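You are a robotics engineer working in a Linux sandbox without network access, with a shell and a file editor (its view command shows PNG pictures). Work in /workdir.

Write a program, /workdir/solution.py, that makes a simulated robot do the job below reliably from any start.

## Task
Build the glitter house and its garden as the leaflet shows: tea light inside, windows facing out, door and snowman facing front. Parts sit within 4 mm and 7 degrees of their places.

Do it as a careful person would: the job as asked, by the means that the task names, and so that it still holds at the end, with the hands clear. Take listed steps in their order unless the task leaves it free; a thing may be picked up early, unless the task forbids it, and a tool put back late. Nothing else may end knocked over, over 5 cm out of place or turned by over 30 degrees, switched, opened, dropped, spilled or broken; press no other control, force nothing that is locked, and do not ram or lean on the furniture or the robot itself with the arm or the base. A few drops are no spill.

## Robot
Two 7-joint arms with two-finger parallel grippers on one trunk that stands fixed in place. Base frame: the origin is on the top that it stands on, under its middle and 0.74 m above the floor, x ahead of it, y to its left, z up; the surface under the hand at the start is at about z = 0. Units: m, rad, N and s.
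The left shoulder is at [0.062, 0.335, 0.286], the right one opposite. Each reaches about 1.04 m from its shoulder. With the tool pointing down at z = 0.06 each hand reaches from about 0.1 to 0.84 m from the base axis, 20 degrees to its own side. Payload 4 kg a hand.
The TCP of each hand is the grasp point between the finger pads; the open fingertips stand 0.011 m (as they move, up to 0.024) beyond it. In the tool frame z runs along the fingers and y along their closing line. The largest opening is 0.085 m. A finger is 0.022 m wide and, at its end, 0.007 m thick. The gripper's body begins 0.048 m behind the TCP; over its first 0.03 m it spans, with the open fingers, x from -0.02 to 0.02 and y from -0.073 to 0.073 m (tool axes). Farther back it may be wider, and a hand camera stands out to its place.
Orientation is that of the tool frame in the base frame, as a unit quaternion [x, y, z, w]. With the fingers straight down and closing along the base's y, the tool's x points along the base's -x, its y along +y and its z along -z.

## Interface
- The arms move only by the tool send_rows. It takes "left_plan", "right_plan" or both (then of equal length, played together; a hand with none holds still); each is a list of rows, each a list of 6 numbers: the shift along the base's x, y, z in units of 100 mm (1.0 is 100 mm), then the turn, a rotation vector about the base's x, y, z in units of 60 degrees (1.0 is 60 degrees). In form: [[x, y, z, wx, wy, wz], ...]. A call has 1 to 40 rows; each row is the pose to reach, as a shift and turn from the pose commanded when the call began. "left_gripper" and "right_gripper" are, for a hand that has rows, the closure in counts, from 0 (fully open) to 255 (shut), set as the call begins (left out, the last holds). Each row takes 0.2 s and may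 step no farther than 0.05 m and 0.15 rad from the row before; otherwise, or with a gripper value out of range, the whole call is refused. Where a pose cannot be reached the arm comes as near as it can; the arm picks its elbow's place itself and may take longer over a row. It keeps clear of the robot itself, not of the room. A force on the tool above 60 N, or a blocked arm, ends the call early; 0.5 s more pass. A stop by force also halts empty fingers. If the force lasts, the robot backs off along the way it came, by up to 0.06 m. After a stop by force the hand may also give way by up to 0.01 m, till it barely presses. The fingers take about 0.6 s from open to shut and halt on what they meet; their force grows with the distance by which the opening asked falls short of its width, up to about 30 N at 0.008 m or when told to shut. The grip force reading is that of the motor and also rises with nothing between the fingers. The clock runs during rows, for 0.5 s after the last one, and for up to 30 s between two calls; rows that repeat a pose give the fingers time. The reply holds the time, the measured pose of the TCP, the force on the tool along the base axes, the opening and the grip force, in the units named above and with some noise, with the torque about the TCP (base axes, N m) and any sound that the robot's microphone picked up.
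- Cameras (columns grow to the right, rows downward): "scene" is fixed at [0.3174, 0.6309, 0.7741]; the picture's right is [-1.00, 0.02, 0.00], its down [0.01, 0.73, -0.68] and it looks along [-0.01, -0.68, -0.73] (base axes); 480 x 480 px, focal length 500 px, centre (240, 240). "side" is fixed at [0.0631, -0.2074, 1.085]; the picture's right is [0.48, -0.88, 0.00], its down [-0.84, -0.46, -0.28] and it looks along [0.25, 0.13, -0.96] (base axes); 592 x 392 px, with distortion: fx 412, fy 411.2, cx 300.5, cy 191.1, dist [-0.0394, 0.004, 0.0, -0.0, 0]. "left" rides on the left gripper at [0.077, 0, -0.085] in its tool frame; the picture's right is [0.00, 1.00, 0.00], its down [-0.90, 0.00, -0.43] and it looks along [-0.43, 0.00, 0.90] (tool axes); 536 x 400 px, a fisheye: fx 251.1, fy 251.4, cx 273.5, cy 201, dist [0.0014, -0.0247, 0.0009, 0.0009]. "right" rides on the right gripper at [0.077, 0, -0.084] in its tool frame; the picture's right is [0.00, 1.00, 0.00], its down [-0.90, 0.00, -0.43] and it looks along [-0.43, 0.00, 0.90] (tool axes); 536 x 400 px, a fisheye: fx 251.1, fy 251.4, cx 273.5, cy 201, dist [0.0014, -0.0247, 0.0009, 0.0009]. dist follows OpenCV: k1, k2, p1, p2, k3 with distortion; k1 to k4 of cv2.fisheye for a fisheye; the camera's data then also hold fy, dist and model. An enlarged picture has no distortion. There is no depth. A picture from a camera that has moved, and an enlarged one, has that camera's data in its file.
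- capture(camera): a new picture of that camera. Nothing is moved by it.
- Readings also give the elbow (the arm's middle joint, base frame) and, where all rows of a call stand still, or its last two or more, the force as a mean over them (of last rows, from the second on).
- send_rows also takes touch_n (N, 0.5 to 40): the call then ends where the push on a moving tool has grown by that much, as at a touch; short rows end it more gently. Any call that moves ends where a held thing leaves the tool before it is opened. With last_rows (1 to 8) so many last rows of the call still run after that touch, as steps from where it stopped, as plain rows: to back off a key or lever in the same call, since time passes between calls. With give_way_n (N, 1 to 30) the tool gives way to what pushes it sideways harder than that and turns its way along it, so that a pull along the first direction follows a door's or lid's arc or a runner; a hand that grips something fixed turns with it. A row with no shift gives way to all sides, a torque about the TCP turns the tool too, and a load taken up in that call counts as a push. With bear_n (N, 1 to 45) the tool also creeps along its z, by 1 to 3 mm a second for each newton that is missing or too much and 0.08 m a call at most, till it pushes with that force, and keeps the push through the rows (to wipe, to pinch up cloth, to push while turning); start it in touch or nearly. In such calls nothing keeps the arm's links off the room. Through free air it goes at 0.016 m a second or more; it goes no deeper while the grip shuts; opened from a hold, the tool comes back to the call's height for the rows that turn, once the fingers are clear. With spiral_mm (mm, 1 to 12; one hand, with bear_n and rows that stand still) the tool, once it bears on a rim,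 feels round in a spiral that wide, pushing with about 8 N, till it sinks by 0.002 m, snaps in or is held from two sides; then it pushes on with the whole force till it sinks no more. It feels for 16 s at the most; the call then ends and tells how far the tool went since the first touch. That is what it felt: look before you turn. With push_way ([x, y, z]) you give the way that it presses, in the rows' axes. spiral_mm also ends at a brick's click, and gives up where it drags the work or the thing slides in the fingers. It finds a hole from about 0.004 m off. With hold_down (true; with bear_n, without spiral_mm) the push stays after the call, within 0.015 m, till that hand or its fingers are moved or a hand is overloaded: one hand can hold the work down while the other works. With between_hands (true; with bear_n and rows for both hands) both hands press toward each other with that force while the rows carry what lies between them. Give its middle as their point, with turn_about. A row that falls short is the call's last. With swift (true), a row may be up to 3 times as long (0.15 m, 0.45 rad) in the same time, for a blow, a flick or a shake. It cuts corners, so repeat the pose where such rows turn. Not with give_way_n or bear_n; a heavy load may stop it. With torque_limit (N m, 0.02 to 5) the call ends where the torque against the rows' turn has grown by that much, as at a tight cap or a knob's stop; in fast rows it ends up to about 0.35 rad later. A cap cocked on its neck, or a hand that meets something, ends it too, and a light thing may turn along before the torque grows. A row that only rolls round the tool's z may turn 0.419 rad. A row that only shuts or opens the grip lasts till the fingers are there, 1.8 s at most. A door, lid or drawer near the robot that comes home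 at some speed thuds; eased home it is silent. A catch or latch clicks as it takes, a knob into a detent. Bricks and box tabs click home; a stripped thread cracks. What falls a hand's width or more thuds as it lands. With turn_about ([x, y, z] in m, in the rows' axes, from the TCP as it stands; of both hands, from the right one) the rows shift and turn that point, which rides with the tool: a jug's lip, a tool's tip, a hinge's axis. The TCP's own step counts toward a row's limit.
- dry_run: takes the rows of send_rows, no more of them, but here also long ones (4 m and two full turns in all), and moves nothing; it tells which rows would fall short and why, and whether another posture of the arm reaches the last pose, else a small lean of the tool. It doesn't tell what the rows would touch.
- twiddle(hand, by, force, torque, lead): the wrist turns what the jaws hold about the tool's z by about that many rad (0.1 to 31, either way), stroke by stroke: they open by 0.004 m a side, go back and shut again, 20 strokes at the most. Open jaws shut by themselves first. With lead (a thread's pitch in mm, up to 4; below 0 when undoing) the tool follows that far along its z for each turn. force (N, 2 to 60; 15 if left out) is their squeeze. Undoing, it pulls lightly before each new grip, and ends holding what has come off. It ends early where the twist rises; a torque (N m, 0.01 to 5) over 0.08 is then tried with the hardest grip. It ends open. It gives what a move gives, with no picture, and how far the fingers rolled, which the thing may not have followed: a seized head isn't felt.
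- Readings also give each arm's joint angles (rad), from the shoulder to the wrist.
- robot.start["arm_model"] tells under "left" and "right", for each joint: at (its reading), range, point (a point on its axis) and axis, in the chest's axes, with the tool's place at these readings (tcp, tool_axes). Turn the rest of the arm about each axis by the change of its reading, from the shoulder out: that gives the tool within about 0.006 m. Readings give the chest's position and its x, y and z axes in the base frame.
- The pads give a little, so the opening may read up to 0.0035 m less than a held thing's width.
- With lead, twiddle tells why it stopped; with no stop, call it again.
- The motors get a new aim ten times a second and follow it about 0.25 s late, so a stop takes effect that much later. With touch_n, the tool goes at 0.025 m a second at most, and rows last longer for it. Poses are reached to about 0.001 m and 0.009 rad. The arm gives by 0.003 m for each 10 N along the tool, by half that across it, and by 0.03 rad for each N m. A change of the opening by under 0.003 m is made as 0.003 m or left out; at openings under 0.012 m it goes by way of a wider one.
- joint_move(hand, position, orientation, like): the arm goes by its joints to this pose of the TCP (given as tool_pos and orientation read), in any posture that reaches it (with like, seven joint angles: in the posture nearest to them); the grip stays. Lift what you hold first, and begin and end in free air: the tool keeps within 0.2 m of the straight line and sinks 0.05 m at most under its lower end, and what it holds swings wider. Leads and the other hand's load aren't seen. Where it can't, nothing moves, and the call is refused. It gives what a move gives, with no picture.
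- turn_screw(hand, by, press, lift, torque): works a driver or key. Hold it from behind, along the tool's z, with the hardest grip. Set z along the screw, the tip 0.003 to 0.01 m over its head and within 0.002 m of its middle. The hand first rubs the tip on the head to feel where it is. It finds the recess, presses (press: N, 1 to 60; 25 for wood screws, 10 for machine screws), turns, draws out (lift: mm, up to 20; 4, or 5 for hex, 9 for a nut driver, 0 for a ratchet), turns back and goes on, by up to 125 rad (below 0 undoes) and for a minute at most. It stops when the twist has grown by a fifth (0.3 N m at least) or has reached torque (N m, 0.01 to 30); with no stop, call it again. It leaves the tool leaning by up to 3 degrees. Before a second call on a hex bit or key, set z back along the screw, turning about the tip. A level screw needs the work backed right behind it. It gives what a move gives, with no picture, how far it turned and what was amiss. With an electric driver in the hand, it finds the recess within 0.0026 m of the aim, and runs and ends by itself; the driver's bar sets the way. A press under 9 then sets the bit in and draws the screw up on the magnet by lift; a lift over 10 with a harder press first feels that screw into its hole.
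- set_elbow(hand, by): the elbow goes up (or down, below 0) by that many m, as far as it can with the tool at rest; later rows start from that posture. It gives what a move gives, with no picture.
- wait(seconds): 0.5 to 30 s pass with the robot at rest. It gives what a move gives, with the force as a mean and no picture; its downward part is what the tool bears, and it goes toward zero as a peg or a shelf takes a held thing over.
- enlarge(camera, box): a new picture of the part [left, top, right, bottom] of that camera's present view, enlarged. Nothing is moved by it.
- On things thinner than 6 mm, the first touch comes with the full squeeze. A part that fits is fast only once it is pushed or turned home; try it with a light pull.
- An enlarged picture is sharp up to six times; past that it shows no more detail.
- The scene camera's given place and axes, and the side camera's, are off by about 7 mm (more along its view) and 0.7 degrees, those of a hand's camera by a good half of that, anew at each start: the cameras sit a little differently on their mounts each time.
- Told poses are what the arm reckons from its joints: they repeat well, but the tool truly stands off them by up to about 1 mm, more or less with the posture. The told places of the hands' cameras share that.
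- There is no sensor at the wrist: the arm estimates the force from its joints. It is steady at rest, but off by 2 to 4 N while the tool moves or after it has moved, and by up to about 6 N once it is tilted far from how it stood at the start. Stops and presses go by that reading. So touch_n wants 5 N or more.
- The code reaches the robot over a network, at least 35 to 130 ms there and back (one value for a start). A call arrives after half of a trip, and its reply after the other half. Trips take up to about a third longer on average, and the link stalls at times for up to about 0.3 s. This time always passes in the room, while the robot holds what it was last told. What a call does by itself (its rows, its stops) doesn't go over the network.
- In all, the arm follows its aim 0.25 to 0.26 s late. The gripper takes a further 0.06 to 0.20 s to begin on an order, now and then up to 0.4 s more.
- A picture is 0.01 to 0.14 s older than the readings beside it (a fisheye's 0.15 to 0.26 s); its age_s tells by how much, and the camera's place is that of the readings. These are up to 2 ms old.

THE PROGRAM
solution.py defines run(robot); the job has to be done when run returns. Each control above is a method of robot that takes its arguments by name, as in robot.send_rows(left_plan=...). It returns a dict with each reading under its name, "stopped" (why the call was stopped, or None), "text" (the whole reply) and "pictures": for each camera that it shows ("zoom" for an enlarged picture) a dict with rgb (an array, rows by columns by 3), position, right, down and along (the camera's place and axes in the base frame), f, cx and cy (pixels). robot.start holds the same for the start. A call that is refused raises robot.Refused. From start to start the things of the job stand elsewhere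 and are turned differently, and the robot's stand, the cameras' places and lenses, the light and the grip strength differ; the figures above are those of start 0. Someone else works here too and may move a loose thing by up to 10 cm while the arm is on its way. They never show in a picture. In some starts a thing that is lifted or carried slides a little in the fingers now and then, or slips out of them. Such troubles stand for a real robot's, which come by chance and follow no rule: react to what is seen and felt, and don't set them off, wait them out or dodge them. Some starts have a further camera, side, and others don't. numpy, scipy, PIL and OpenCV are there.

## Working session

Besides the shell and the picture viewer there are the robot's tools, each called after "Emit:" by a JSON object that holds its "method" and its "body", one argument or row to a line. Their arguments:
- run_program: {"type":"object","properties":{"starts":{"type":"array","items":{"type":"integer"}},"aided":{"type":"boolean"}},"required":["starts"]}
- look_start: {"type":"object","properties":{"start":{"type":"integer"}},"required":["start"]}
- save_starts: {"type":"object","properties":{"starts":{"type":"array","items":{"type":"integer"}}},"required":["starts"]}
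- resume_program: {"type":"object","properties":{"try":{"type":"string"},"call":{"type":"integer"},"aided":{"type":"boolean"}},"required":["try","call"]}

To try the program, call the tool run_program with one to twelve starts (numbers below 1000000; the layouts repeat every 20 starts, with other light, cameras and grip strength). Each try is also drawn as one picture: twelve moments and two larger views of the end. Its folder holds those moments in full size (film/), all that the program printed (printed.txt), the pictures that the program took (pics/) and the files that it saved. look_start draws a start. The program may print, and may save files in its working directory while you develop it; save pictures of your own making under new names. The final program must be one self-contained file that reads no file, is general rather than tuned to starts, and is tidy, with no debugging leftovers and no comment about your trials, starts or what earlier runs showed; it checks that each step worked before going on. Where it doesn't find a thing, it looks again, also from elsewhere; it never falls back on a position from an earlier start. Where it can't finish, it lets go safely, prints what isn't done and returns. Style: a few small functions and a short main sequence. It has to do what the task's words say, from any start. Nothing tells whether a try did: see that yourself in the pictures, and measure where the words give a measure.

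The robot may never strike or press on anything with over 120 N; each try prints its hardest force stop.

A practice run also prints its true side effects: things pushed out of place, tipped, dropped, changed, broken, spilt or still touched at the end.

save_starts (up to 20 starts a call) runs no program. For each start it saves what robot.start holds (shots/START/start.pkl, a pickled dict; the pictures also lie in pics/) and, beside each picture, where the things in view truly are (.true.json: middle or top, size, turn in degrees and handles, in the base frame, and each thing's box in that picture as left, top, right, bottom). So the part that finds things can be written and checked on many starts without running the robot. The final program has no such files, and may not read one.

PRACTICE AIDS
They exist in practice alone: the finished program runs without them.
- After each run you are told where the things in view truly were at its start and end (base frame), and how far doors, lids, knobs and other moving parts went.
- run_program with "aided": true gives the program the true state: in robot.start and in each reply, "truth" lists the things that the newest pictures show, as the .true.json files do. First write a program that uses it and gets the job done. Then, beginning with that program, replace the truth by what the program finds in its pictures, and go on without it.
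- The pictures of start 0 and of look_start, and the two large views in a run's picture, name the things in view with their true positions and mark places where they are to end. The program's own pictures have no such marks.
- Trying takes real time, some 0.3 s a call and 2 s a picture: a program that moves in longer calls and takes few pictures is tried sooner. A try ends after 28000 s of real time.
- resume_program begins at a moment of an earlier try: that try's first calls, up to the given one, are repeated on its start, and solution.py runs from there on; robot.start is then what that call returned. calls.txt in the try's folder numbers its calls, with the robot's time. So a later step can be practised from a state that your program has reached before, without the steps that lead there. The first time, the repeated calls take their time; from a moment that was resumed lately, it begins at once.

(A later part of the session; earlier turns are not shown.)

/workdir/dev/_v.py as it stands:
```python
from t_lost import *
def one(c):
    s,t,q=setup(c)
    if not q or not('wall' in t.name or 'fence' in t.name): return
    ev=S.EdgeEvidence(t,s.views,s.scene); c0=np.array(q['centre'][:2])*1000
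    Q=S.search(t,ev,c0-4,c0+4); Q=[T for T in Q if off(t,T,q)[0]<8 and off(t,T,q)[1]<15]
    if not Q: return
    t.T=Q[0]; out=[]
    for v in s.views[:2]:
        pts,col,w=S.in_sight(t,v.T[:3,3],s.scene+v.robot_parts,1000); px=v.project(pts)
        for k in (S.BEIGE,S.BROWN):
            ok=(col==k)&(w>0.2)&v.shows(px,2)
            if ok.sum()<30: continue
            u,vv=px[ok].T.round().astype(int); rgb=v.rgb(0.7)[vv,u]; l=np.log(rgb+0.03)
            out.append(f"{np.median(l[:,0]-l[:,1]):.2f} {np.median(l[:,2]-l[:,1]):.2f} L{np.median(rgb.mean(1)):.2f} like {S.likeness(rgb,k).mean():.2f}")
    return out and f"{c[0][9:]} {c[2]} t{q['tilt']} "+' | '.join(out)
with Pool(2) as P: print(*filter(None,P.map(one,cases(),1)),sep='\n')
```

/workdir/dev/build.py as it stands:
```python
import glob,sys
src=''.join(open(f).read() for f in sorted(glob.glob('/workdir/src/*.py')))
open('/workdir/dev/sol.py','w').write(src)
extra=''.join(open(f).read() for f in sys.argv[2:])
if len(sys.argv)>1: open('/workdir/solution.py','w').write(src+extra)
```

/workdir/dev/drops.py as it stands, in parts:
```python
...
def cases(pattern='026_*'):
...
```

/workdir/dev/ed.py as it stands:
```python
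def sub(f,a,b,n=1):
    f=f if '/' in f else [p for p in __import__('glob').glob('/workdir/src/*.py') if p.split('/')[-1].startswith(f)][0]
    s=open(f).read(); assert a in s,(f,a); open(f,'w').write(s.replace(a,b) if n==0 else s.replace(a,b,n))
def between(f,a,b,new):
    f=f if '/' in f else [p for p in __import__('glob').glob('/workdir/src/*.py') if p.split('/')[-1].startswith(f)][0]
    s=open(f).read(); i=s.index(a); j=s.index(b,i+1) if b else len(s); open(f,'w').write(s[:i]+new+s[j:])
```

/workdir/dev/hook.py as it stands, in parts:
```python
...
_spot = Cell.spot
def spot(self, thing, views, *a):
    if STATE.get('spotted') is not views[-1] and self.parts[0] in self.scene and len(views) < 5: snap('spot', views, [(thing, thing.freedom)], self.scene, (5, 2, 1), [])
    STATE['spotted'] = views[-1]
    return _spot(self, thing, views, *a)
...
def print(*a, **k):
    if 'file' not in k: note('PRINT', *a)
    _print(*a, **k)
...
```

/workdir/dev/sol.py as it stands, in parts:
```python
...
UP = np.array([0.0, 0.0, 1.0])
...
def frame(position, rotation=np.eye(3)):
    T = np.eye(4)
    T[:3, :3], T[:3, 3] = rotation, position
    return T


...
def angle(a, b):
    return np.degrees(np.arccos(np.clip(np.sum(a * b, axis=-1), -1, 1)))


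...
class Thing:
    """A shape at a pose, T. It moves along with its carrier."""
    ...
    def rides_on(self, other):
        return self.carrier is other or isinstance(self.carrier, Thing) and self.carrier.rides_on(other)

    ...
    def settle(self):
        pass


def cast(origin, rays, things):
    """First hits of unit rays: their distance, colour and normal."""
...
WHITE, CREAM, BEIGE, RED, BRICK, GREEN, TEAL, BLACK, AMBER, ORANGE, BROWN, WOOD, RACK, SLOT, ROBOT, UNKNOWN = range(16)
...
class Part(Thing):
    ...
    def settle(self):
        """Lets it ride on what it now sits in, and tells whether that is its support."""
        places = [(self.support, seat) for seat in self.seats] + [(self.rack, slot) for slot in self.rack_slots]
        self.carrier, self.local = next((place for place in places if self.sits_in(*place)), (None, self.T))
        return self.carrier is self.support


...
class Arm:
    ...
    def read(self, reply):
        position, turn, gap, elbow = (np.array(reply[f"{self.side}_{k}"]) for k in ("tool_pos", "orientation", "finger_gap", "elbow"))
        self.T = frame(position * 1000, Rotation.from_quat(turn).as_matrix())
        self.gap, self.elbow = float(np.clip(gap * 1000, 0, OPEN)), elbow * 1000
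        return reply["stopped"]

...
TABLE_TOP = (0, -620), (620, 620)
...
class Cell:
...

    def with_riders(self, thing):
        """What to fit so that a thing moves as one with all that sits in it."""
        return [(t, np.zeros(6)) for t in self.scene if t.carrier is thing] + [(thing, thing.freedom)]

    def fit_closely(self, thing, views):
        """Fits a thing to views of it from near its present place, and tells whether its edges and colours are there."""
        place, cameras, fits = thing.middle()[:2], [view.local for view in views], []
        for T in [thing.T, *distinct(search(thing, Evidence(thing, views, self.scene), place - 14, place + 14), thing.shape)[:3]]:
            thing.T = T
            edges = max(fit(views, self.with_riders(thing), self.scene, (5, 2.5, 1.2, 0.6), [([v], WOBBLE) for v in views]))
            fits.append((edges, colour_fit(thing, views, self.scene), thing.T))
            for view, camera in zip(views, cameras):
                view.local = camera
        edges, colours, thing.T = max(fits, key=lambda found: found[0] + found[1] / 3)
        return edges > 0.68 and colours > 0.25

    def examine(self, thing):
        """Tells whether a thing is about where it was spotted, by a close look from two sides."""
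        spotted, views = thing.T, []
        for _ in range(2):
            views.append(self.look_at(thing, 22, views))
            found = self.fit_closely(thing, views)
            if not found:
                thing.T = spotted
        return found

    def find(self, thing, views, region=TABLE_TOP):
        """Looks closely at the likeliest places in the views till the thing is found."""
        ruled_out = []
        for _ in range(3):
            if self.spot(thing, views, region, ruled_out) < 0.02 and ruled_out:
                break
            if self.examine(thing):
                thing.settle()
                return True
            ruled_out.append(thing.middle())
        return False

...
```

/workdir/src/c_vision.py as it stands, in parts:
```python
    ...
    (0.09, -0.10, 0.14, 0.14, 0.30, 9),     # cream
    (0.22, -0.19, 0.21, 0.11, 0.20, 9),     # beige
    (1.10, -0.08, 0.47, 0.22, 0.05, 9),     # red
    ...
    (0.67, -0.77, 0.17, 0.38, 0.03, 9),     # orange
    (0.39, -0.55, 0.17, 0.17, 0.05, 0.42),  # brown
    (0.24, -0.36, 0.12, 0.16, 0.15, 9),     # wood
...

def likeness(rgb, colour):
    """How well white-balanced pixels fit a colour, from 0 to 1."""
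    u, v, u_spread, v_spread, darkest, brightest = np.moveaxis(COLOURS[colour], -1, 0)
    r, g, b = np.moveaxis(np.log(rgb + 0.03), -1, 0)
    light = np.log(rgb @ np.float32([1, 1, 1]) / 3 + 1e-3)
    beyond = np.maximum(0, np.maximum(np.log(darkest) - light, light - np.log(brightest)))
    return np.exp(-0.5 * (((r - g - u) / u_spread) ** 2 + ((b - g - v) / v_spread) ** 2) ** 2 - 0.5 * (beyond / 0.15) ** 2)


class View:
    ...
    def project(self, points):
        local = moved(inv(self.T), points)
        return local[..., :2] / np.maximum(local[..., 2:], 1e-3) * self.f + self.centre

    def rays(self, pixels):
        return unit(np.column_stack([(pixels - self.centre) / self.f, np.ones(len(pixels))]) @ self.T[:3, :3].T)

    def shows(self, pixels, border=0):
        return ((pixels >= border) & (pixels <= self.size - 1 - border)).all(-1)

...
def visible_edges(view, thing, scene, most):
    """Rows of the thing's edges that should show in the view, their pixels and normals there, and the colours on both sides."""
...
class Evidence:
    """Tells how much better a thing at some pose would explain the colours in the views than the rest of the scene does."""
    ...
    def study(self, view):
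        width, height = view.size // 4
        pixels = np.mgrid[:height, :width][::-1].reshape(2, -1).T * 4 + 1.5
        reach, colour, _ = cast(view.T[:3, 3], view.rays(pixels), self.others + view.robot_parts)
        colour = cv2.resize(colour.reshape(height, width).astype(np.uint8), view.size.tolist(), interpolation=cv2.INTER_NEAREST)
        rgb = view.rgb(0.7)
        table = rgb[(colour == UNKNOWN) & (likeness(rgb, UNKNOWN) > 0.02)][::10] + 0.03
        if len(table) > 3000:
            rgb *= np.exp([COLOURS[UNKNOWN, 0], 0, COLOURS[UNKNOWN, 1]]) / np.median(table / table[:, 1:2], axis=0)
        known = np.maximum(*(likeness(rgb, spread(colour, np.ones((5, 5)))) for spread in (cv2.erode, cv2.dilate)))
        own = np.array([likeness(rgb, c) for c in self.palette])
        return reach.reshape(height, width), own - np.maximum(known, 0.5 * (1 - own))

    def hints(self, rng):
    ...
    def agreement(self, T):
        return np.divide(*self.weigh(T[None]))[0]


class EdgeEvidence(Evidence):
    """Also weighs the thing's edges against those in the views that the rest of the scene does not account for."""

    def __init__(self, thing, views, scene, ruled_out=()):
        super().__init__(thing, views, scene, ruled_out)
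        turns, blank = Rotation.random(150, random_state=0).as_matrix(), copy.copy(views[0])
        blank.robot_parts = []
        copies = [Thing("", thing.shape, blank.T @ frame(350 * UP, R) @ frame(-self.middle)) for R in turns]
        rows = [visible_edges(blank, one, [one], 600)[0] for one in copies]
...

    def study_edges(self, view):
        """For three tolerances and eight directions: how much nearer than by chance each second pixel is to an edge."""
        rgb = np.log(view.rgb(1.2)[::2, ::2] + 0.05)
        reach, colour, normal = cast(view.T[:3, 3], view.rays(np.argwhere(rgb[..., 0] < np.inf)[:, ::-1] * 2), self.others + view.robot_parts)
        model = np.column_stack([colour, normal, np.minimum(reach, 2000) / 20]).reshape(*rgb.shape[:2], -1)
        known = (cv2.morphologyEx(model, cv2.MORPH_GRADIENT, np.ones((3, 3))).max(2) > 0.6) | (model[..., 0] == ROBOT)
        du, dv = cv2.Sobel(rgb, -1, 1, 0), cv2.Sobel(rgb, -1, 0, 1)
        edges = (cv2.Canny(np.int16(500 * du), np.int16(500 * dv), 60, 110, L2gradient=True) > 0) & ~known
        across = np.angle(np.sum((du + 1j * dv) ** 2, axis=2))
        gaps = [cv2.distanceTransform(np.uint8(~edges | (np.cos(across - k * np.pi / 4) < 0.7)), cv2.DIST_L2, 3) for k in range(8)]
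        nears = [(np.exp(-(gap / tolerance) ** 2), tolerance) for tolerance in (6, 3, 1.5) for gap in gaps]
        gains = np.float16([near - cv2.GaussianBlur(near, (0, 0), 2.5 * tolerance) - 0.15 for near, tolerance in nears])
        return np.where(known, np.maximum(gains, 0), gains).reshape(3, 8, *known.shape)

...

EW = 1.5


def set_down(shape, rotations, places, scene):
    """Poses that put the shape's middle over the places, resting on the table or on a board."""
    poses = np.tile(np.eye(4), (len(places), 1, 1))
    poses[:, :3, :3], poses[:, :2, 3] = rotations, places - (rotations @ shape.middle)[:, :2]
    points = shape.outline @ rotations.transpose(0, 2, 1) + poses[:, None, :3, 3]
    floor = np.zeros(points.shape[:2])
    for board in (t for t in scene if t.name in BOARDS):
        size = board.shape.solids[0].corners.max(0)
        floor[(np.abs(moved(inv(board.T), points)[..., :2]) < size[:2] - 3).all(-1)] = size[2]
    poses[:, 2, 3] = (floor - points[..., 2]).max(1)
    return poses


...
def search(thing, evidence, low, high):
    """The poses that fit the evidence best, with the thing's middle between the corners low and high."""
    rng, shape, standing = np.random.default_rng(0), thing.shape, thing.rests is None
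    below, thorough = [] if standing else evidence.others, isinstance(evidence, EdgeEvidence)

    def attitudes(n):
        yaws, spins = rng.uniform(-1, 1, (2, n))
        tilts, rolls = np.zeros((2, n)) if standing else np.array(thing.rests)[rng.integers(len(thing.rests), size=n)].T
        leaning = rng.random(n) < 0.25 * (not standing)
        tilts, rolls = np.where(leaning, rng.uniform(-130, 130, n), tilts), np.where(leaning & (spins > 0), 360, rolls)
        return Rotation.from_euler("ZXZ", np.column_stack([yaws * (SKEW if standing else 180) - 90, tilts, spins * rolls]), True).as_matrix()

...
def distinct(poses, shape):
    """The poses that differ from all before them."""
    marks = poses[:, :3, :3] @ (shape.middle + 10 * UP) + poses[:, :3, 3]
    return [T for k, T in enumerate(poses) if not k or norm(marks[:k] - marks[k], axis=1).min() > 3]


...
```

```bash
cd /workdir/dev; export OMP_NUM_THREADS=1; cat ed.py; cat > _e.py <<'E'
from ed import *
sub('c',"(0.22, -0.19, 0.21, 0.11, 0.20, 9),     # beige","(0.19, -0.16, 0.23, 0.14, 0.20, 9),     # beige")
sub('c',"(0.39, -0.55, 0.17, 0.17, 0.05, 0.42),  # brown","(0.37, -0.53, 0.18, 0.19, 0.05, 0.50),  # brown")
sub('c','''def likeness(rgb, colour):''','''def likeness(rgb, colour, leeway=1.0):''')
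sub('c','''    return np.exp(-0.5 * (((r - g - u) / u_spread) ** 2 + ((b - g - v) / v_spread) ** 2) ** 2 - 0.5 * (beyond / 0.15) ** 2)''',
'''    off = ((r - g - u) / u_spread) ** 2 + ((b - g - v) / v_spread) ** 2
    return np.exp(-0.5 * (off ** 2 + (beyond / 0.15) ** 2) / leeway ** 4)''')
sub('c','''        return reach.reshape(height, width), own - np.maximum(known, 0.5 * (1 - own))
''','''        return reach.reshape(height, width), self.gain(rgb, own - np.maximum(known, 0.5 * (1 - own)))

    def gain(self, rgb, plain):
        return plain
''')
sub('c','''    def study_edges(self, view):''','''    def gain(self, rgb, plain):
        """Lets only a clearly wrong colour count against the thing, as it may lie in another light."""
        return np.maximum(plain, [likeness(rgb, c, LW) - 1 for c in self.palette])

    def study_edges(self, view):''')
sub('c','EW = 1.5\n','EW = 1.5\nLW = 1.5\n')
E
python3 _e.py; python3 build.py; time python3 t_lost.py 2>&1 | cut -c1-200
```

```text
def sub(f,a,b,n=1):
    f=f if '/' in f else [p for p in __import__('glob').glob('/workdir/src/*.py') if p.split('/')[-1].startswith(f)][0]
    s=open(f).read(); assert a in s,(f,a); open(f,'w').write(s.replace(a,b) if n==0 else s.replace(a,b,n))
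def between(f,a,b,new):
    f=f if '/' in f else [p for p in __import__('glob').glob('/workdir/src/*.py') if p.split('/')[-1].startswith(f)][0]
    s=open(f).read(); i=s.index(a); j=s.index(b,i+1) if b else len(s); open(f,'w').write(s[:i]+new+s[j:])
55 first 49 among 53
109 33 door wall SEE t98 rank [8] best 0.26 off 15/18 good 0.18 t17 | near truth 0.47 col 0.10 off 4/3 bestcol 0.09
80 114 left fence SEE t79 rank [] best 0.23 off 51/40 good 0.00 t17 | near truth 0.13 col -0.09 off 2/2 bestcol -0.06
87 136 right fence SEE t123 rank [2] best 0.42 off 168/105 good 0.39 t17 | near truth 0.42 col -0.02 off 3/0 bestcol 0.01
96 17 back wall SEE t90 rank [] best 0.35 off 19/0 good 0.00 t17 | near truth 0.40 col 0.20 off 1/1 bestcol 0.14
96 31 door wall SEE t19 rank [1] best 0.37 off 123/110 good 0.34 t17 | near truth 0.55 col 0.22 off 3/1 bestcol 0.12
96 49 right wall SEE t90 rank [3] best 0.50 off 132/9 good 0.44 t17 | near truth 0.46 col -0.00 off 1/1 bestcol 0.30
real	5m48.113s
user	10m36.548s
sys	0m41.249s
```

```bash
cd /workdir/dev; export OMP_NUM_THREADS=1; cat > _e.py <<'E'
from ed import *
between('c','class EdgeEvidence(Evidence):','def set_down(','''class KeenEvidence(Evidence):
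    """For a thing that has strayed: also weighs its edges against those in the views that the rest of the scene does not account for."""

    def __init__(self, thing, views, scene, ruled_out=()):
        super().__init__(thing, views, scene, ruled_out)
        turns, blank = Rotation.random(150, random_state=0).as_matrix(), copy.copy(views[0])
        blank.robot_parts = []
        copies = [Thing("", thing.shape, blank.T @ frame(350 * UP, R) @ frame(-self.middle)) for R in turns]
        self.sides = -turns[:, 2]
        self.outlines = np.float32([np.resize(visible_edges(blank, one, [one], 600)[0], (100, 12))[:, :6] for one in copies])
        self.edge_maps = [self.study_edges(view) for view in views]

    def gain(self, rgb, plain):
        """Lets only a clearly wrong colour count against the thing, as it may lie in another light."""
        return np.maximum(plain, [likeness(rgb, colour, 1.5) - 1 for colour in self.palette])

    def study_edges(self, view):
        """For each second pixel: how far the scene is, and for three tolerances and eight directions how near an unknown edge is."""
        rgb = np.log(view.rgb(1.2)[::2, ::2] + 0.05)
        pixels = np.mgrid[:len(rgb), :rgb.shape[1]][::-1].reshape(2, -1).T * 2
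        reach, colour, normal = cast(view.T[:3, 3], view.rays(pixels), self.others + view.robot_parts)
        model = np.column_stack([colour, normal, np.minimum(reach, 2000) / 20]).reshape(*rgb.shape[:2], -1)
        known = (cv2.morphologyEx(model, cv2.MORPH_GRADIENT, np.ones((3, 3))).max(2) > 0.6) | (model[..., 0] == ROBOT)
        du, dv = cv2.Sobel(rgb, -1, 1, 0), cv2.Sobel(rgb, -1, 0, 1)
        edges = (cv2.Canny(np.int16(500 * du), np.int16(500 * dv), 60, 110, L2gradient=True) > 0) & ~known
        across = np.angle(np.sum((du + 1j * dv) ** 2, axis=2))
        gaps = [cv2.distanceTransform(np.uint8(~edges | (np.cos(across - k * np.pi / 4) < 0.7)), cv2.DIST_L2, 3) for k in range(8)]
        nears = [(np.exp(-(gap / tolerance) ** 2), tolerance) for tolerance in (6, 3, 1.5) for gap in gaps]
        gains = np.float16([near - cv2.GaussianBlur(near, (0, 0), 2.5 * tolerance) - 0.15 for near, tolerance in nears])
        return view, reach.reshape(known.shape), np.where(known, np.maximum(gains, 0), gains).reshape(3, 8, *known.shape)

    def score(self, poses, count=1000):
        R, origin = poses[:, :3, :3].transpose(0, 2, 1), poses[:, None, :3, 3]
        total, most = np.zeros((2, len(poses)))
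        for view, reach, gains in self.edge_maps:
            side = np.argmax((np.sum(R * (view.T[:3, 3] - origin), axis=2) - self.middle) @ self.sides.T, axis=1)
            rows = self.outlines[side, :count // 3 + 10]
            points = rows[..., :3] @ R + origin
            pixels = view.project(points)
            n, m = np.nonzero(view.shows(pixels, 2))
            along = view.project(points + rows[..., 3:] @ R)[n, m] - pixels[n, m]
            way = np.round(np.arctan2(along[:, 0], -along[:, 1]) * 8 / np.pi).astype(int) % 8
            u, v = (pixels[n, m].T + 1).astype(int) // 2
            free = (norm(points[n, m] - view.T[:3, 3], axis=1) < reach[v, u] + 6) / rows.shape[1]
            total += np.bincount(n, free * gains[(count > 80) + (count > 250), way, v, u], len(poses))
            most += np.bincount(n, free, len(poses))
        return super().score(poses, count) + 1.5 * total / np.sqrt(most + 0.6)


''')
sub('c','isinstance(evidence, EdgeEvidence)','isinstance(evidence, KeenEvidence)')
between('f','    def spot(self','    def with_riders','''    def spot(self, thing, views, region=TABLE_TOP, ruled_out=(), kind=Evidence):
        """Puts a thing where it fits the views best, and tells how well its colours agree."""
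        self.scene += [t for t in (thing, *self.parts) if (t is thing or t.rides_on(thing)) and t not in self.scene]
        evidence = kind(thing, views, self.scene, ruled_out)
        thing.T = search(thing, evidence, *region)[0]
        return evidence.agreement(thing.T)

''')
sub('f','def fit_closely(self, thing, views):','def fit_closely(self, thing, views, kind):')
sub('f','''        for T in [thing.T, *distinct(search(thing, Evidence(thing, views, self.scene), place - 14, place + 14), thing.shape)[:3]]:''',
'''        for T in [thing.T, *distinct(search(thing, kind(thing, views, self.scene), place - 14, place + 14), thing.shape)[:3]]:''')
sub('f','def examine(self, thing):','def examine(self, thing, kind=Evidence):')
sub('f','found = self.fit_closely(thing, views)','found = self.fit_closely(thing, views, kind)')
between('f','        ruled_out = []\n        for _ in range(3):','                thing.settle()','''        ruled_out, kind = [], KeenEvidence if thing.rests else Evidence
        for _ in range(3):
            self.spot(thing, views, region, ruled_out, kind)
            if self.examine(thing, kind):
''')
E
python3 _e.py; python3 build.py; sed -i 's/EdgeEvidence/KeenEvidence/g' t_lost.py _v.py; cat hook.py; cat plan_at.py
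```

```text
# ---- development hook: logs only
import pickle, sys, time, traceback
LOG, SNAPS, STATE = open('log.txt', 'w'), [], {'t': 0, 'n': 0, 'truth': {}, 'cell': None}
NAMES = {'tea light': 'battery tea light', 'roof': 'house roof', 'base': 'snowy base', 'left wall': 'side wall', 'right wall': 'side wall', 'left fence': 'picket fence', 'right fence': 'picket fence'}
def note(*a): print(f"{STATE['n']:4d} {STATE['t']:6.1f}", *a, file=LOG, flush=True)
def v6(T): return np.round(np.r_[T[:3, 3], Rotation.from_matrix(T[:3, :3]).as_rotvec(degrees=True)], 1).tolist()
def true_off(t):
    name = NAMES.get(t.name, t.name.replace('left ', '').replace('right ', ''))
    c = [q for q in STATE['truth'] if q['name'] == name]
    if not c: return ''
    m = moved(t.T, t.shape.middle * ((0, 0, 1) if 'head' in name else 1)); q = min(c, key=lambda q: norm(np.array(q['centre']) * 1000 - m))
    return f"true{np.round(np.array(q['centre']) * 1000 - m, 1).tolist()} y{q['yaw']}/{np.degrees(np.arctan2(t.T[1, 0], t.T[0, 0])):.0f} t{q['tilt']}/{angle(t.T[:3, 2], UP):.1f}"
_call = Arm.call
def call(self, control, **k):
    try: r = _call(self, control, **k)
    except Trouble as e: note('REFUSED', str(e)[:200]); raise
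    STATE['n'] += 1; STATE['t'] = r.get('t', STATE['t'])
    if control == 'enlarge': STATE['truth'] = r.get('truth', {})
    if control == 'dry_run' and 'fall short' in r['text']: note('  dry:', r['text'][:170])
    if control in ('send_rows', 'joint_move'):
        s = self.side; snd = [l for l in r['text'].split('\n') if 'sound' in l or 'hear' in l]
        rows = k.get(s + '_plan')
        if rows:
            w = np.array(rows[-1]); G = frame(self.T[:3, 3] + w[:3] * 100, Rotation.from_rotvec(w[3:] * np.pi / 3).as_matrix() @ self.T[:3, :3])
            A = frame(np.array(r[s + '_tool_pos']) * 1000, Rotation.from_quat(r[s + '_orientation']).as_matrix())
            if not r['stopped'] and (norm((G - A)[:3, 3]) > 3 or turn_between(G, A) > 2): note('  SHORT', np.round((A - G)[:3, 3], 1), round(turn_between(G, A), 1), np.round(np.degrees(r[s + '_joint angles'])), len(rows))
        if r['stopped'] or snd or 'touch_n' in k or sys._getframe(2).f_code.co_name == 'holds' or control == 'joint_move':
            note(' ', control, s, 'gap', round(r[s + '_finger_gap'] * 1000, 1), r[s + '_gripper_force'], 'F', r[s + '_force'], 'z', round(r[s + '_tool_pos'][2] * 1000, 1), r['stopped'] or '', snd or '')
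    return r
Arm.call = call
def snap(label, views, free, scene, windows, loose):
    things = list(scene) + [t for t, _ in free if t not in scene]
    vs = [dict(jpg=cv2.imencode('.jpg', v.raw, [1, 96, cv2.IMWRITE_JPEG_SAMPLING_FACTOR, cv2.IMWRITE_JPEG_SAMPLING_FACTOR_444])[1], told=v.told, local=v.local, mount=v.mount, f=v.f, centre=v.centre, side=v.arm.side, white=v.arm.white, state=getattr(v, 'state', None)) for v in views]
    SNAPS.append(dict(truth=STATE['truth'], label=label, n=STATE['n'], views=vs, things=[(t.name, t.T, t.carrier.name if isinstance(t.carrier, Thing) else None) for t in things],
                      free=[(t.name, s) for t, s in free], windows=windows, loose=[([views.index(v) for v in g], s) for g, s in loose]))
_view = Cell.view
def view(self, *a):
    v = _view(self, *a); v.state = [(b.T, b.gap, b.elbow) for b in self.arms]; STATE['cell'] = self; return v
Cell.view = view
_refine = refine
def refine(views, free, scene, windows=(5, 2.5, 1.2, 0.6), loose=()):
    fr = sys._getframe(1)
    while fr.f_code.co_name in ('fit', 'track'): fr = fr.f_back
    label = fr.f_code.co_name.replace('fit_closely', 'examine'); before = [t.T for t, _ in free]; cams = [g[0].T for g, _ in loose]
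    if label == 'has_slid': return _refine(views, free, scene, windows, loose)
    new = not (SNAPS and STATE.get('last') is views[-1])
    if new and (len(views) < 5 or label == 'calibrate'): snap(label, views, free, scene, windows, loose)
    STATE['last'] = views[-1]
    out = _refine(views, free, scene, windows, loose)
    p = free[-1][0]; rel = ''
    if label == 'measure':
        plan = fr.f_locals['plan']; w = v6(inv(plan.support.T @ plan.seat) @ p.T); rel = f' seat{w[:5] if p.round else w}'
    if label == 'locate_camera': note('camera', v6(inv(views[0].told) @ views[0].local), round(out[0], 2))
    elif label != 'examine': note(f'#{len(SNAPS) - 1}', label + '!WIDE' * (windows[0] == 15), ' | '.join(f"{t.name} {s:.2f}" + (f" d{v6(inv(b) @ t.T)} {true_off(t)}" if t is p else f" {true_off(t).split(' y')[0]}") for (t, _), b, s in zip(free, before, out)) + rel)
    else: STATE.setdefault('edges', []).append(round(float(out[-1]), 2))
    return out
def logged(cls, name, text):
    old = getattr(cls, name)
    def new(self, *a, **k):
        try: r = old(self, *a, **k)
        except Trouble as e: note(name, 'RAISED', type(e).__name__, getattr(e.args[0], 'name', e.args[0])); raise
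        note(name, text(self, r, *a)); return r
    setattr(cls, name, new)
_spot = Cell.spot
def spot(self, thing, views, *a):
    if STATE.get('spotted') is not views[-1] and self.parts[0] in self.scene and len(views) < 5: snap('spot', views, [(thing, thing.freedom)], self.scene, (5, 2, 1), [])
    STATE['spotted'] = views[-1]
    return _spot(self, thing, views, *a)
Cell.spot = spot
logged(Cell, 'spot', lambda s, r, t, *a: f'#{len(SNAPS) - 1} {t.name} {r:.2f} {v6(t.T)}')
logged(Cell, 'fit_closely', lambda s, r, t, v: f"#{len(SNAPS) - 1} examine {t.name} {max(STATE.pop('edges'))} {len(v)}v {r} col {colour_fit(t, v, s.scene):.2f} {v6(t.T)} {true_off(t)}")
def plan_text(t, p):
    if not p: return f'{t.name} NONE'
    rest = p.giver.seat if p.giver else t.T
    return (f"HANDOVER [{plan_text(t, p.giver)}] " if p.giver else '') + f"{t.name} {p.arm.side} on {p.support.name} lean {angle((rest @ p.grip.T)[:3, 2], -UP):.0f}/{angle((p.support.T @ p.seat @ p.grip.T)[:3, 2], -UP):.0f} grip {np.round(moved(p.grip.T, UP * (fingertip(p.grip.width) - 11))).tolist()}"
logged(Planner, 'choose', lambda s, p: plan_text(s.part, p))
_slid = has_slid
def has_slid(part, freedom, start, *a):
    r = _slid(part, freedom, start, *a)
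    if r: note('SLID', part.name, v6(inv(start) @ part.T))
    return r
logged(Builder, 'inspect', lambda s, r: r)
logged(Builder, 'lower', lambda s, r, t, p, h, g: f'{h}->{g[-1][2, 3]}')
logged(Builder, 'pick', lambda s, r, t, p: t.name)
logged(Builder, 'place', lambda s, r, t, p: t.name)
logged(Builder, 'install', lambda s, r, t: f'{t.name} DONE')
_print = print
def print(*a, **k):
    if 'file' not in k: note('PRINT', *a)
    _print(*a, **k)
logged(Cell, 'find_again', lambda s, r, t: t.name)
_run = run
def run(robot):
    t0 = time.time()
    try: _run(robot)
    except Exception: note(traceback.format_exc()); print(traceback.format_exc()[-400:])
    finally:
        pickle.dump(SNAPS, open('snaps.pkl', 'wb')); note('END real', round(time.time() - t0), 'cpu', round(time.process_time()))
# plan for a part in the scene of a snap: plan_at.py RUN k part
import sys,os; A=sys.argv[1:]; sys.argv[1:]=[]
from fake import *
from snap import snaps,SHAPES
def builder(run,k):
    class R: start=pickle.load(open('/workdir/shots/0/start.pkl','rb'))
    b=FB(R); by={t.name:t for t in [b.base,*b.racks,*b.parts]}; things=snaps(run)[k]['things']
    for n,T,c in things:
        t=by.setdefault(n,S.Thing(n,SHAPES[n])); t.put(T); b.scene.append(t)
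    for n,T,c in things:
        if c in by: by[n].put(T,by[c])
    for a in b.arms: a.reset_posture()
    return b,by
if __name__=='__main__':
    b,by=builder(A[0],int(A[1])); print([(n,t.T[:2,3].round().tolist()) for n,t in by.items() if n in('leaflet','base','wall rack')]); b.install(by[A[2]])
```

```bash
cd /workdir/dev; export OMP_NUM_THREADS=1; sed -i 's/lambda s, r, t, v: f"#{len(SNAPS) - 1} examine/lambda s, r, t, v, kind: f"#{len(SNAPS) - 1} examine/' hook.py; python3 drops.py GRIP; cat fake.py; cat ../src/e_routes.py
```

```text
Counter({'ok': 33, 'SEE': 16, 'GRIP': 6})
102 25 back wall ([478.0, 220.0, 69.0], -124.0, 76) from [421. 242.  20.]
102 87 street lamp ([258.0, -430.0, 8.0], -164.0, 87) from [ 274. -385.   20.]
109 55 right wall ([425.0, 50.0, 12.0], -46.0, 80) from [394.  32.  20.]
109 112 snowman head ([340.0, -146.0, 36.0], -149.0, 0) from [ 338. -144.   20.]
80 73 left teal tree half ([348.0, -15.0, 31.0], 50.0, 100) from [392. -80.  20.]
92 59 left green tree half ([443.0, 149.0, 21.0], 5.0, 92) from [385.   9.  20.]
# kinematic stand-in for the robot, to test the planning on all layouts
from kit_truth import *
import time
ARG=sys.argv[1:]
def true_pose(s,name,shape):
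    t=[t for t in truth(s) if t['name']==name][0]; c=np.array(t['centre'])*1000; mid=shape.middle.copy()
    if 'head' in name: mid[:2]=0
    if t['tilt']==0: return S.pose(*c,t['yaw'])@S.pose(*-mid)
    rng=np.random.default_rng(s+int(os.environ.get('SEED',0)))
    R=S.pose(yaw=t['yaw'],roll=t['tilt']) if 'roof' in name else S.pose(yaw=t['yaw']+180*(s in (17,5))+(0 if 'SEED' not in os.environ else rng.uniform(-12,12)),roll=t['tilt'])@S.pose(yaw=rng.uniform(-60,60)+180)
    return R,c
import os
class FA(S.Arm):
    clock=0
    def follow(self,poses,gap=None,**o):
        prev=self.T
        for T in poses:
            assert S.norm(T[:3,3]-prev[:3,3])<50 and S.turn_between(T,prev)<8.59; prev=T
        FA.clock+=0.2*len(poses)+0.8
        self.T=poses[-1]; self.elbow=self.raised_elbow(self.T)
        if gap is not None: self.gap=gap
    def reaches(self,poses): return True
    def holds(self,part): self.gap=self.width; return True
    def reset_posture(self): self.T=self.home; self.elbow=self.raised_elbow(self.T)
class FB(S.Builder):
    def view(self,arm,*a): FA.clock+=2; return S.Thing("",None,arm.camera())
    def check(self,*a): pass
    def measure(self,*a): FA.clock+=4
_choose=S.Planner.choose
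def choose(self):
        part=self.part; t0=time.time(); p=_choose(self)
        if not p:
            print('    NO PLAN',part.name,round(time.time()-t0),part.middle().round())
            if 'WHY' in os.environ:
                rows=[]
                for c,arm,g in self.takes(part.grips+part.spare_grips):
                    T=part.T@g.T; h=S.Hand(arm,g.width+S.PLAY,[]); low=h.lowest(T)
                    if low>0 and arm.strain(T)<1.1: rows.append((min((round(S.Hand(arm,g.width+S.PLAY,[t]).clearance(T,8),1),t.name) for t in self.obstacles[arm]),round(low),arm.side,round(arm.strain(T),2),arm.waypoint(T)[0][3:].round(),round(self.tightness(arm,g.width,T),1)))
                for r in sorted(rows,key=lambda r:-r[0][0])[:8]: print('     ',*r)
            return p
        ob=self.obstacles[p.arm]; g=p.giver or p
        a,b=part.T@g.grip.T,S.hand_pose(p)
        r=[S.Hand(q.arm,q.grip.width+S.PLAY,self.obstacles[q.arm]).clearance(T,8) for q,T in ((g,a),(p,b))]
        txt=f"{part.name[:12]}:{'H' if p.giver else ''}{p.arm.side[0]}{'*'+p.support.name if p.support is not part.support else ''} l{S.angle(a[:3,2],-S.UP):.0f}/{S.angle(b[:3,2],-S.UP):.0f} r{r[0]:.1f}/{r[1]:.1f} s{g.arm.strain(a):.2f}/{p.arm.strain(b):.2f} h{S.hover_height(p,part,ob)} t{time.time()-t0:.0f}"
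        if S.hover_height(p,part,ob)>120: txt+=str([(t.name,round(S.Hand(p.arm,p.grip.width,[t],(part.shape,S.inv(p.grip.T))).clearance(S.hand_pose(p,140),5))) for t in ob if S.Hand(p.arm,p.grip.width,[t],(part.shape,S.inv(p.grip.T))).clearance(S.hand_pose(p,140),5)<5])+str(p.arm.waypoint(b)[0].round())
        if 'ALL' in os.environ or min(r)<2.5 or '*' in txt or ':H' in txt or 'l0/0' not in txt or time.time()-t0>8: print('   ',txt,flush=True)
        return p
S.Planner.choose=choose
if 'DEAD' in os.environ:
    _de=S.Planner.dead_end; _wk=S.Planner.workable
    def de(self,plan):
        new=plan.seat.tobytes() not in self.rooms; r=_de(self,plan)
        if new: print('      dead',r,plan.seat[:3,3].round(),plan.seat[:3,2].round(1))
        return r
    S.Planner.dead_end=de
    def wk(self,plan):
        r=_wk(self,plan); print('        workable',bool(r),plan.arm.side,plan.arm.waypoint(self.part.T@plan.grip.T)[0].round(),plan.arm.waypoint(S.hand_pose(plan))[0].round()); return r
    S.Planner.workable=wk
_travel=S.Cell.travel
def travel(self,arm,goal,gap=None):
    r=_travel(self,arm,goal,gap)
    if not r and 'TRAV' in os.environ:
        h=self.hand(arm,gap); print('      no way',arm.side,arm.waypoint(arm.T)[0].round(),arm.waypoint(goal)[0].round(),len(list(h.ways_out(arm.T))),len(list(h.ways_out(goal))),round(arm.strain(goal),2),self.other(arm).T[:3,3].round())
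    return r
S.Cell.travel=travel
LF={1:(452,-10),2:(488,26),4:(487,9),5:(489,17),6:(491,6),9:(499,-96),10:(497,14),12:(498,-8),14:(451,-67),18:(448,148),19:(398,-12),16:(401,148)}
TR={1:(280,-686),9:(324,-736),14:(284,-735),16:(232,-535),18:(280,-535),19:(222,-634),15:(334,-586),13:(281,-641)}
S.Arm=FA; S.fit=S.refine=lambda *a,**k:[1]
for s in map(int,ARG):
    class R: start=pickle.load(open(f'/workdir/shots/{s}/start.pkl','rb'))
    b=FB(R); tn={t.name:t for t in true_things(s)}; FA.clock=0; t0=time.time()
    b.base.T=tn['snowy base'].T; b.racks[0].T=tn['left rack'].T; b.racks[1].T=tn['right rack'].T
    lf=S.Thing('leaflet',S.leaflet_shape(),S.pose(*LF.get(s,(max(b.base.T[0,3]+125,[t for t in true_things(s) if t.name=='door wall'][0].T[0,3]+122),b.base.T[1,3]+15,-90))[:2],0,-90))
    b.scene=[b.base,*b.racks,lf,S.Thing('room wall',S.Shape([(S.CREAM,S.box((0,50),(-900,900),(0,700)))]),S.pose(max(b.base.T[0,3]+350,lf.T[0,3]+228)))]
    b.scene.append(S.Thing('tray',S.Shape([(S.UNKNOWN,S.box((-141,141),(-123,123),(0,70)))],10),S.pose(*TR.get(s,(lf.T[0,3]-160,round((b.racks[1].T[1,3]+315)/50)*50-636)),0,-90)))
    for p in b.parts:
        if p.carrier is None:
            T=true_pose(s,{'tea light':'battery tea light','roof':'house roof'}.get(p.name,p.name),p.shape)
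            p.T=S.set_down(p.shape,T[0][None,:3,:3],T[1][None,:2],b.scene)[0] if isinstance(T,tuple) else T
    b.scene+=b.parts
    for a in b.arms: a.reset_posture()
    ONLY=os.environ.get('ONLY')
    print(s,'tour',len(b.tour()) if not ONLY else '')
    try:
        for p in b.parts:
            if p.carrier is None and not ONLY: b.look_at(p,22,[b.look_at(p,22)])
        for p in b.parts:
            if 'FLAT' in os.environ and any(k in p.name for k in os.environ['FLAT'].split(',')):
                rng=np.random.default_rng(s+int(os.environ.get('SEED',0))); tilt,roll=p.rests[rng.integers(len(p.rests))]
                R=S.pose(yaw=rng.uniform(0,360),roll=tilt)@S.pose(yaw=rng.uniform(-1,1)*roll*('roof' not in p.name)+90*rng.integers(4)*('lamp' in p.name))
                spots=b.free_spots(p); p.put(S.set_down(p.shape,R[None,:3,:3],np.array([spots[rng.integers(4)]],float),b.scene)[0]); print('  flat',p.name,tilt,p.middle().round())
            if ONLY and not any(k in p.name for k in ONLY.split(',')): p.put(p.support.T@p.seats[0],p.support); continue
            try: b.install(p)
            except S.Stuck as e: print('   STUCK',e); p.put(p.support.T@p.seats[0],p.support)
    except (S.Trouble,S.Stuck) as e: print('   TROUBLE',e)
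    print('   clock',round(FA.clock),'cpu',round(time.time()-t0),flush=True)


# ---------------------------------------------------------------- finding ways

CRUISE, MARGIN, BACK_OFF = 175.0, 20.0, 60.0


def best_first(options, *penalties):
    """The options, given as (cost, option), by rising cost; the slow penalties are added only where they matter."""
    queue = sorted((cost, k, 0, option) for k, (cost, option) in enumerate(options))
    while queue and queue[0][0] < np.inf:
        cost, k, stage, option = heapq.heappop(queue)
        if stage == len(penalties):
            yield option
        else:
            heapq.heappush(queue, (cost + penalties[stage](option), k, stage + 1, option))


class Hand:
    """An arm's hand at some opening, with what it holds (a shape and its pose in the hand), among obstacles."""

    def __init__(self, arm, gap, obstacles, load=None):
        self.arm, self.obstacles = arm, [(t.shape, inv(t.T)) for t in obstacles]
        self.bodies = [(hand_shape(round(gap)), np.eye(4))] + [load] * bool(load)

    def clearance(self, T, limit=MARGIN):
        limit = min(limit, self.lowest(T))
        for (body, local), (shape, back) in itertools.product(self.bodies, self.obstacles):
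            there = back @ T @ local
            limit = body.distance(shape, inv(there), limit) if shape.radius < min(100, body.radius) else shape.distance(body, there, limit)
        return limit

    def lowest(self, T):
        return min(moved(T @ local, body.outline)[:, 2].min() for body, local in self.bodies)

    def passes(self, poses, margin):
        return all(self.arm.strain(T) < 1.05 for T in poses) and all(self.clearance(T, margin) >= margin for T in poses)

    def ways_out(self, T, height=CRUISE):
        """Poses at a height that can be reached straight from T, without coming closer to anything."""
        rise, margin = height - self.lowest(T), min(8, self.clearance(T) - 0.7)
        if rise < 1:
            yield T
            return
        back = -T[:3, 2]
        for way in (back, UP, back + UP, *(2 * UP + pose(yaw=yaw)[:3, 0] for yaw in range(0, 360, 45))):
            goal = shifted(T, way / max(way[2], 0.4) * rise)
            if self.passes(self.arm.line(T, goal, 10), margin):
                yield goal

    def retreat(self, T):
        """The direction in which to back away from T."""
        way = (next(self.ways_out(T), shifted(T, UP)) - T)[:3, 3]
        return unit(way) if way.any() else -T[:3, 2]

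    def routes(self, start, goal):
        """Ways from start to goal: out of the tight place, across, and in. A load goes no higher than it has to."""
        rng, line = np.random.default_rng(0), self.arm.line
        for height in (60, 90, 130, CRUISE) if len(self.bodies) > 1 else (CRUISE,):
            outs, ins = (list(itertools.islice(self.ways_out(T, height), 2)) for T in (start, goal))
            for attempt in range((40 if height == CRUISE else 1) * bool(outs and ins)):
                a, b = outs[attempt // 2 % len(outs)], ins[attempt % len(ins)]
                across = line(a, b, 25 if height < CRUISE else 46)
                if attempt >= 4:
                    via = shifted(across[rng.integers(len(across))], rng.uniform((-60, -120, 0), (160, 120, 100)))
                    across = line(a, via) + line(via, b)
                if self.passes([a, *across], min(self.clearance(a), self.clearance(b)) - 1 if height == CRUISE else MARGIN):
                    yield line(start, a, 22) + across + line(b, goal, 22)

    def approach(self, T):
        """A route to where the hand stands back from T, or None."""
        if next(self.ways_out(T), None) is None:
            return None
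        return next(self.routes(self.arm.T, shifted(T, self.retreat(T) * BACK_OFF)), None)
```

View /workdir/pics/t.png

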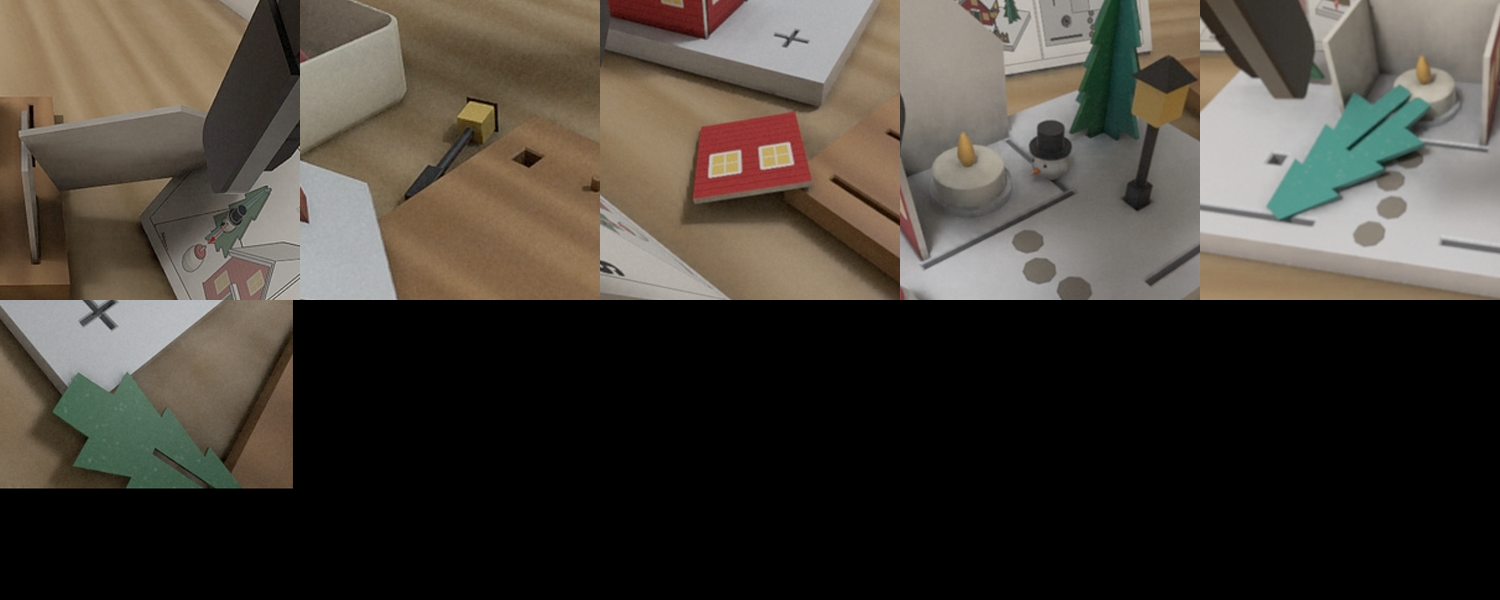

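```bash
cd /workdir/dev; export OMP_NUM_THREADS=1; python3 - <<'E'
import re
from drops import *
for run,k,name,res in cases():
    if res!='GRIP': continue
    L=open(f'/workdir/runs/{run}/log.txt').read().split('\n')
    i=next(i for i,l in enumerate(L) if f'choose {name} NONE' in l)
    print(run,name,[l[12:170] for l in L[i-8:i] if 'examine' in l][-1:])
E
sed -n 1,236p ../src/a_geometry.py | grep -n "def \|class " 
```

```text
026_start102 back wall ['fit_closely #37 examine back wall 0.95 2v True col 0.94 [422.8, 236.3, 53.7, -91.0, 46.4, -128.1] true[-0.1, 0.4, 1.1] y-124.0/-124 t76/76.2']
026_start102 street lamp ['fit_closely #89 examine street lamp 0.74 2v True col 0.76 [302.1, -414.8, 5.2, 73.1, -55.7, -57.8] true[0.6, -2.3, 0.2] y-164.0/-74 t87/86.8']
026_start109 right wall ['fit_closely #57 examine right wall 0.98 2v True col 0.69 [399.1, 27.5, 5.6, -71.5, 38.9, -31.6] true[-0.3, -1.4, 0.2] y-46.0/-46 t80/80.1']
026_start109 snowman head ['fit_closely #114 examine snowman head 0.71 2v True col 0.98 [374.2, -62.8, 25.5, -54.0, -56.8, 87.5] true[-20.3, -81.4, 5.3] y-149.0/99 t0/69.6']
026_start80 left teal tree half ['fit_closely #75 examine left teal tree half 0.69 2v True col 0.64 [384.4, -46.8, 36.5, -89.9, -47.1, 31.3] true[1.6, -1.1, 3.1] y50.0/50 t100/99.7']
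026_start92 left green tree half ['fit_closely #69 examine left green tree half 0.88 2v True col 0.49 [463.7, 102.2, 1.5, -77.8, -8.1, 10.2] true[0.7, 0.0, 0.0] y12.0/12 t78/78.1']
23:class Trouble(Exception):
27:class Stuck(Exception):
31:class Lost(Trouble):
34:    def __str__(self):
40:def frame(position, rotation=np.eye(3)):
46:def pose(x=0, y=0, z=0, yaw=0, pitch=0, roll=0):
50:def nudge(d):
55:def shifted(T, by):
59:def moved(T, points):
63:def unit(v):
67:def angle(a, b):
71:def turn_between(A, B):
75:def yaw_of(T):
79:def box(xs, ys, zs):
83:def plate(outline, ys=(-1.5, 1.5)):
87:def lathe(profile, sides=18, at=(0, 0)):
92:def mirrored(points):
96:def rod(a, b, radius):
103:class Solid:
106:    def __init__(self, colour, corners):
113:    def distance(self, points):
116:    def pierce(self, origin, rays):
122:    def edge_points(self, spacing):
133:    def face_points(self, spacing):
143:class Shape:
146:    def __init__(self, pieces, spacing=None, hollows=()):
164:    def outside(self, rows, own, margin):
170:    def distance(self, other, T, limit):
181:class Thing:
186:    def __init__(self, name, shape, T=np.eye(4), carrier=None):
190:    def put(self, T, carrier=None):
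196:    def rides_on(self, other):
199:    def pose_on(self, other):
202:    def middle(self):
205:    def slots(self):
209:    def settle(self):
213:def cast(origin, rays, things):
217:    def passing(o, d, body):
```

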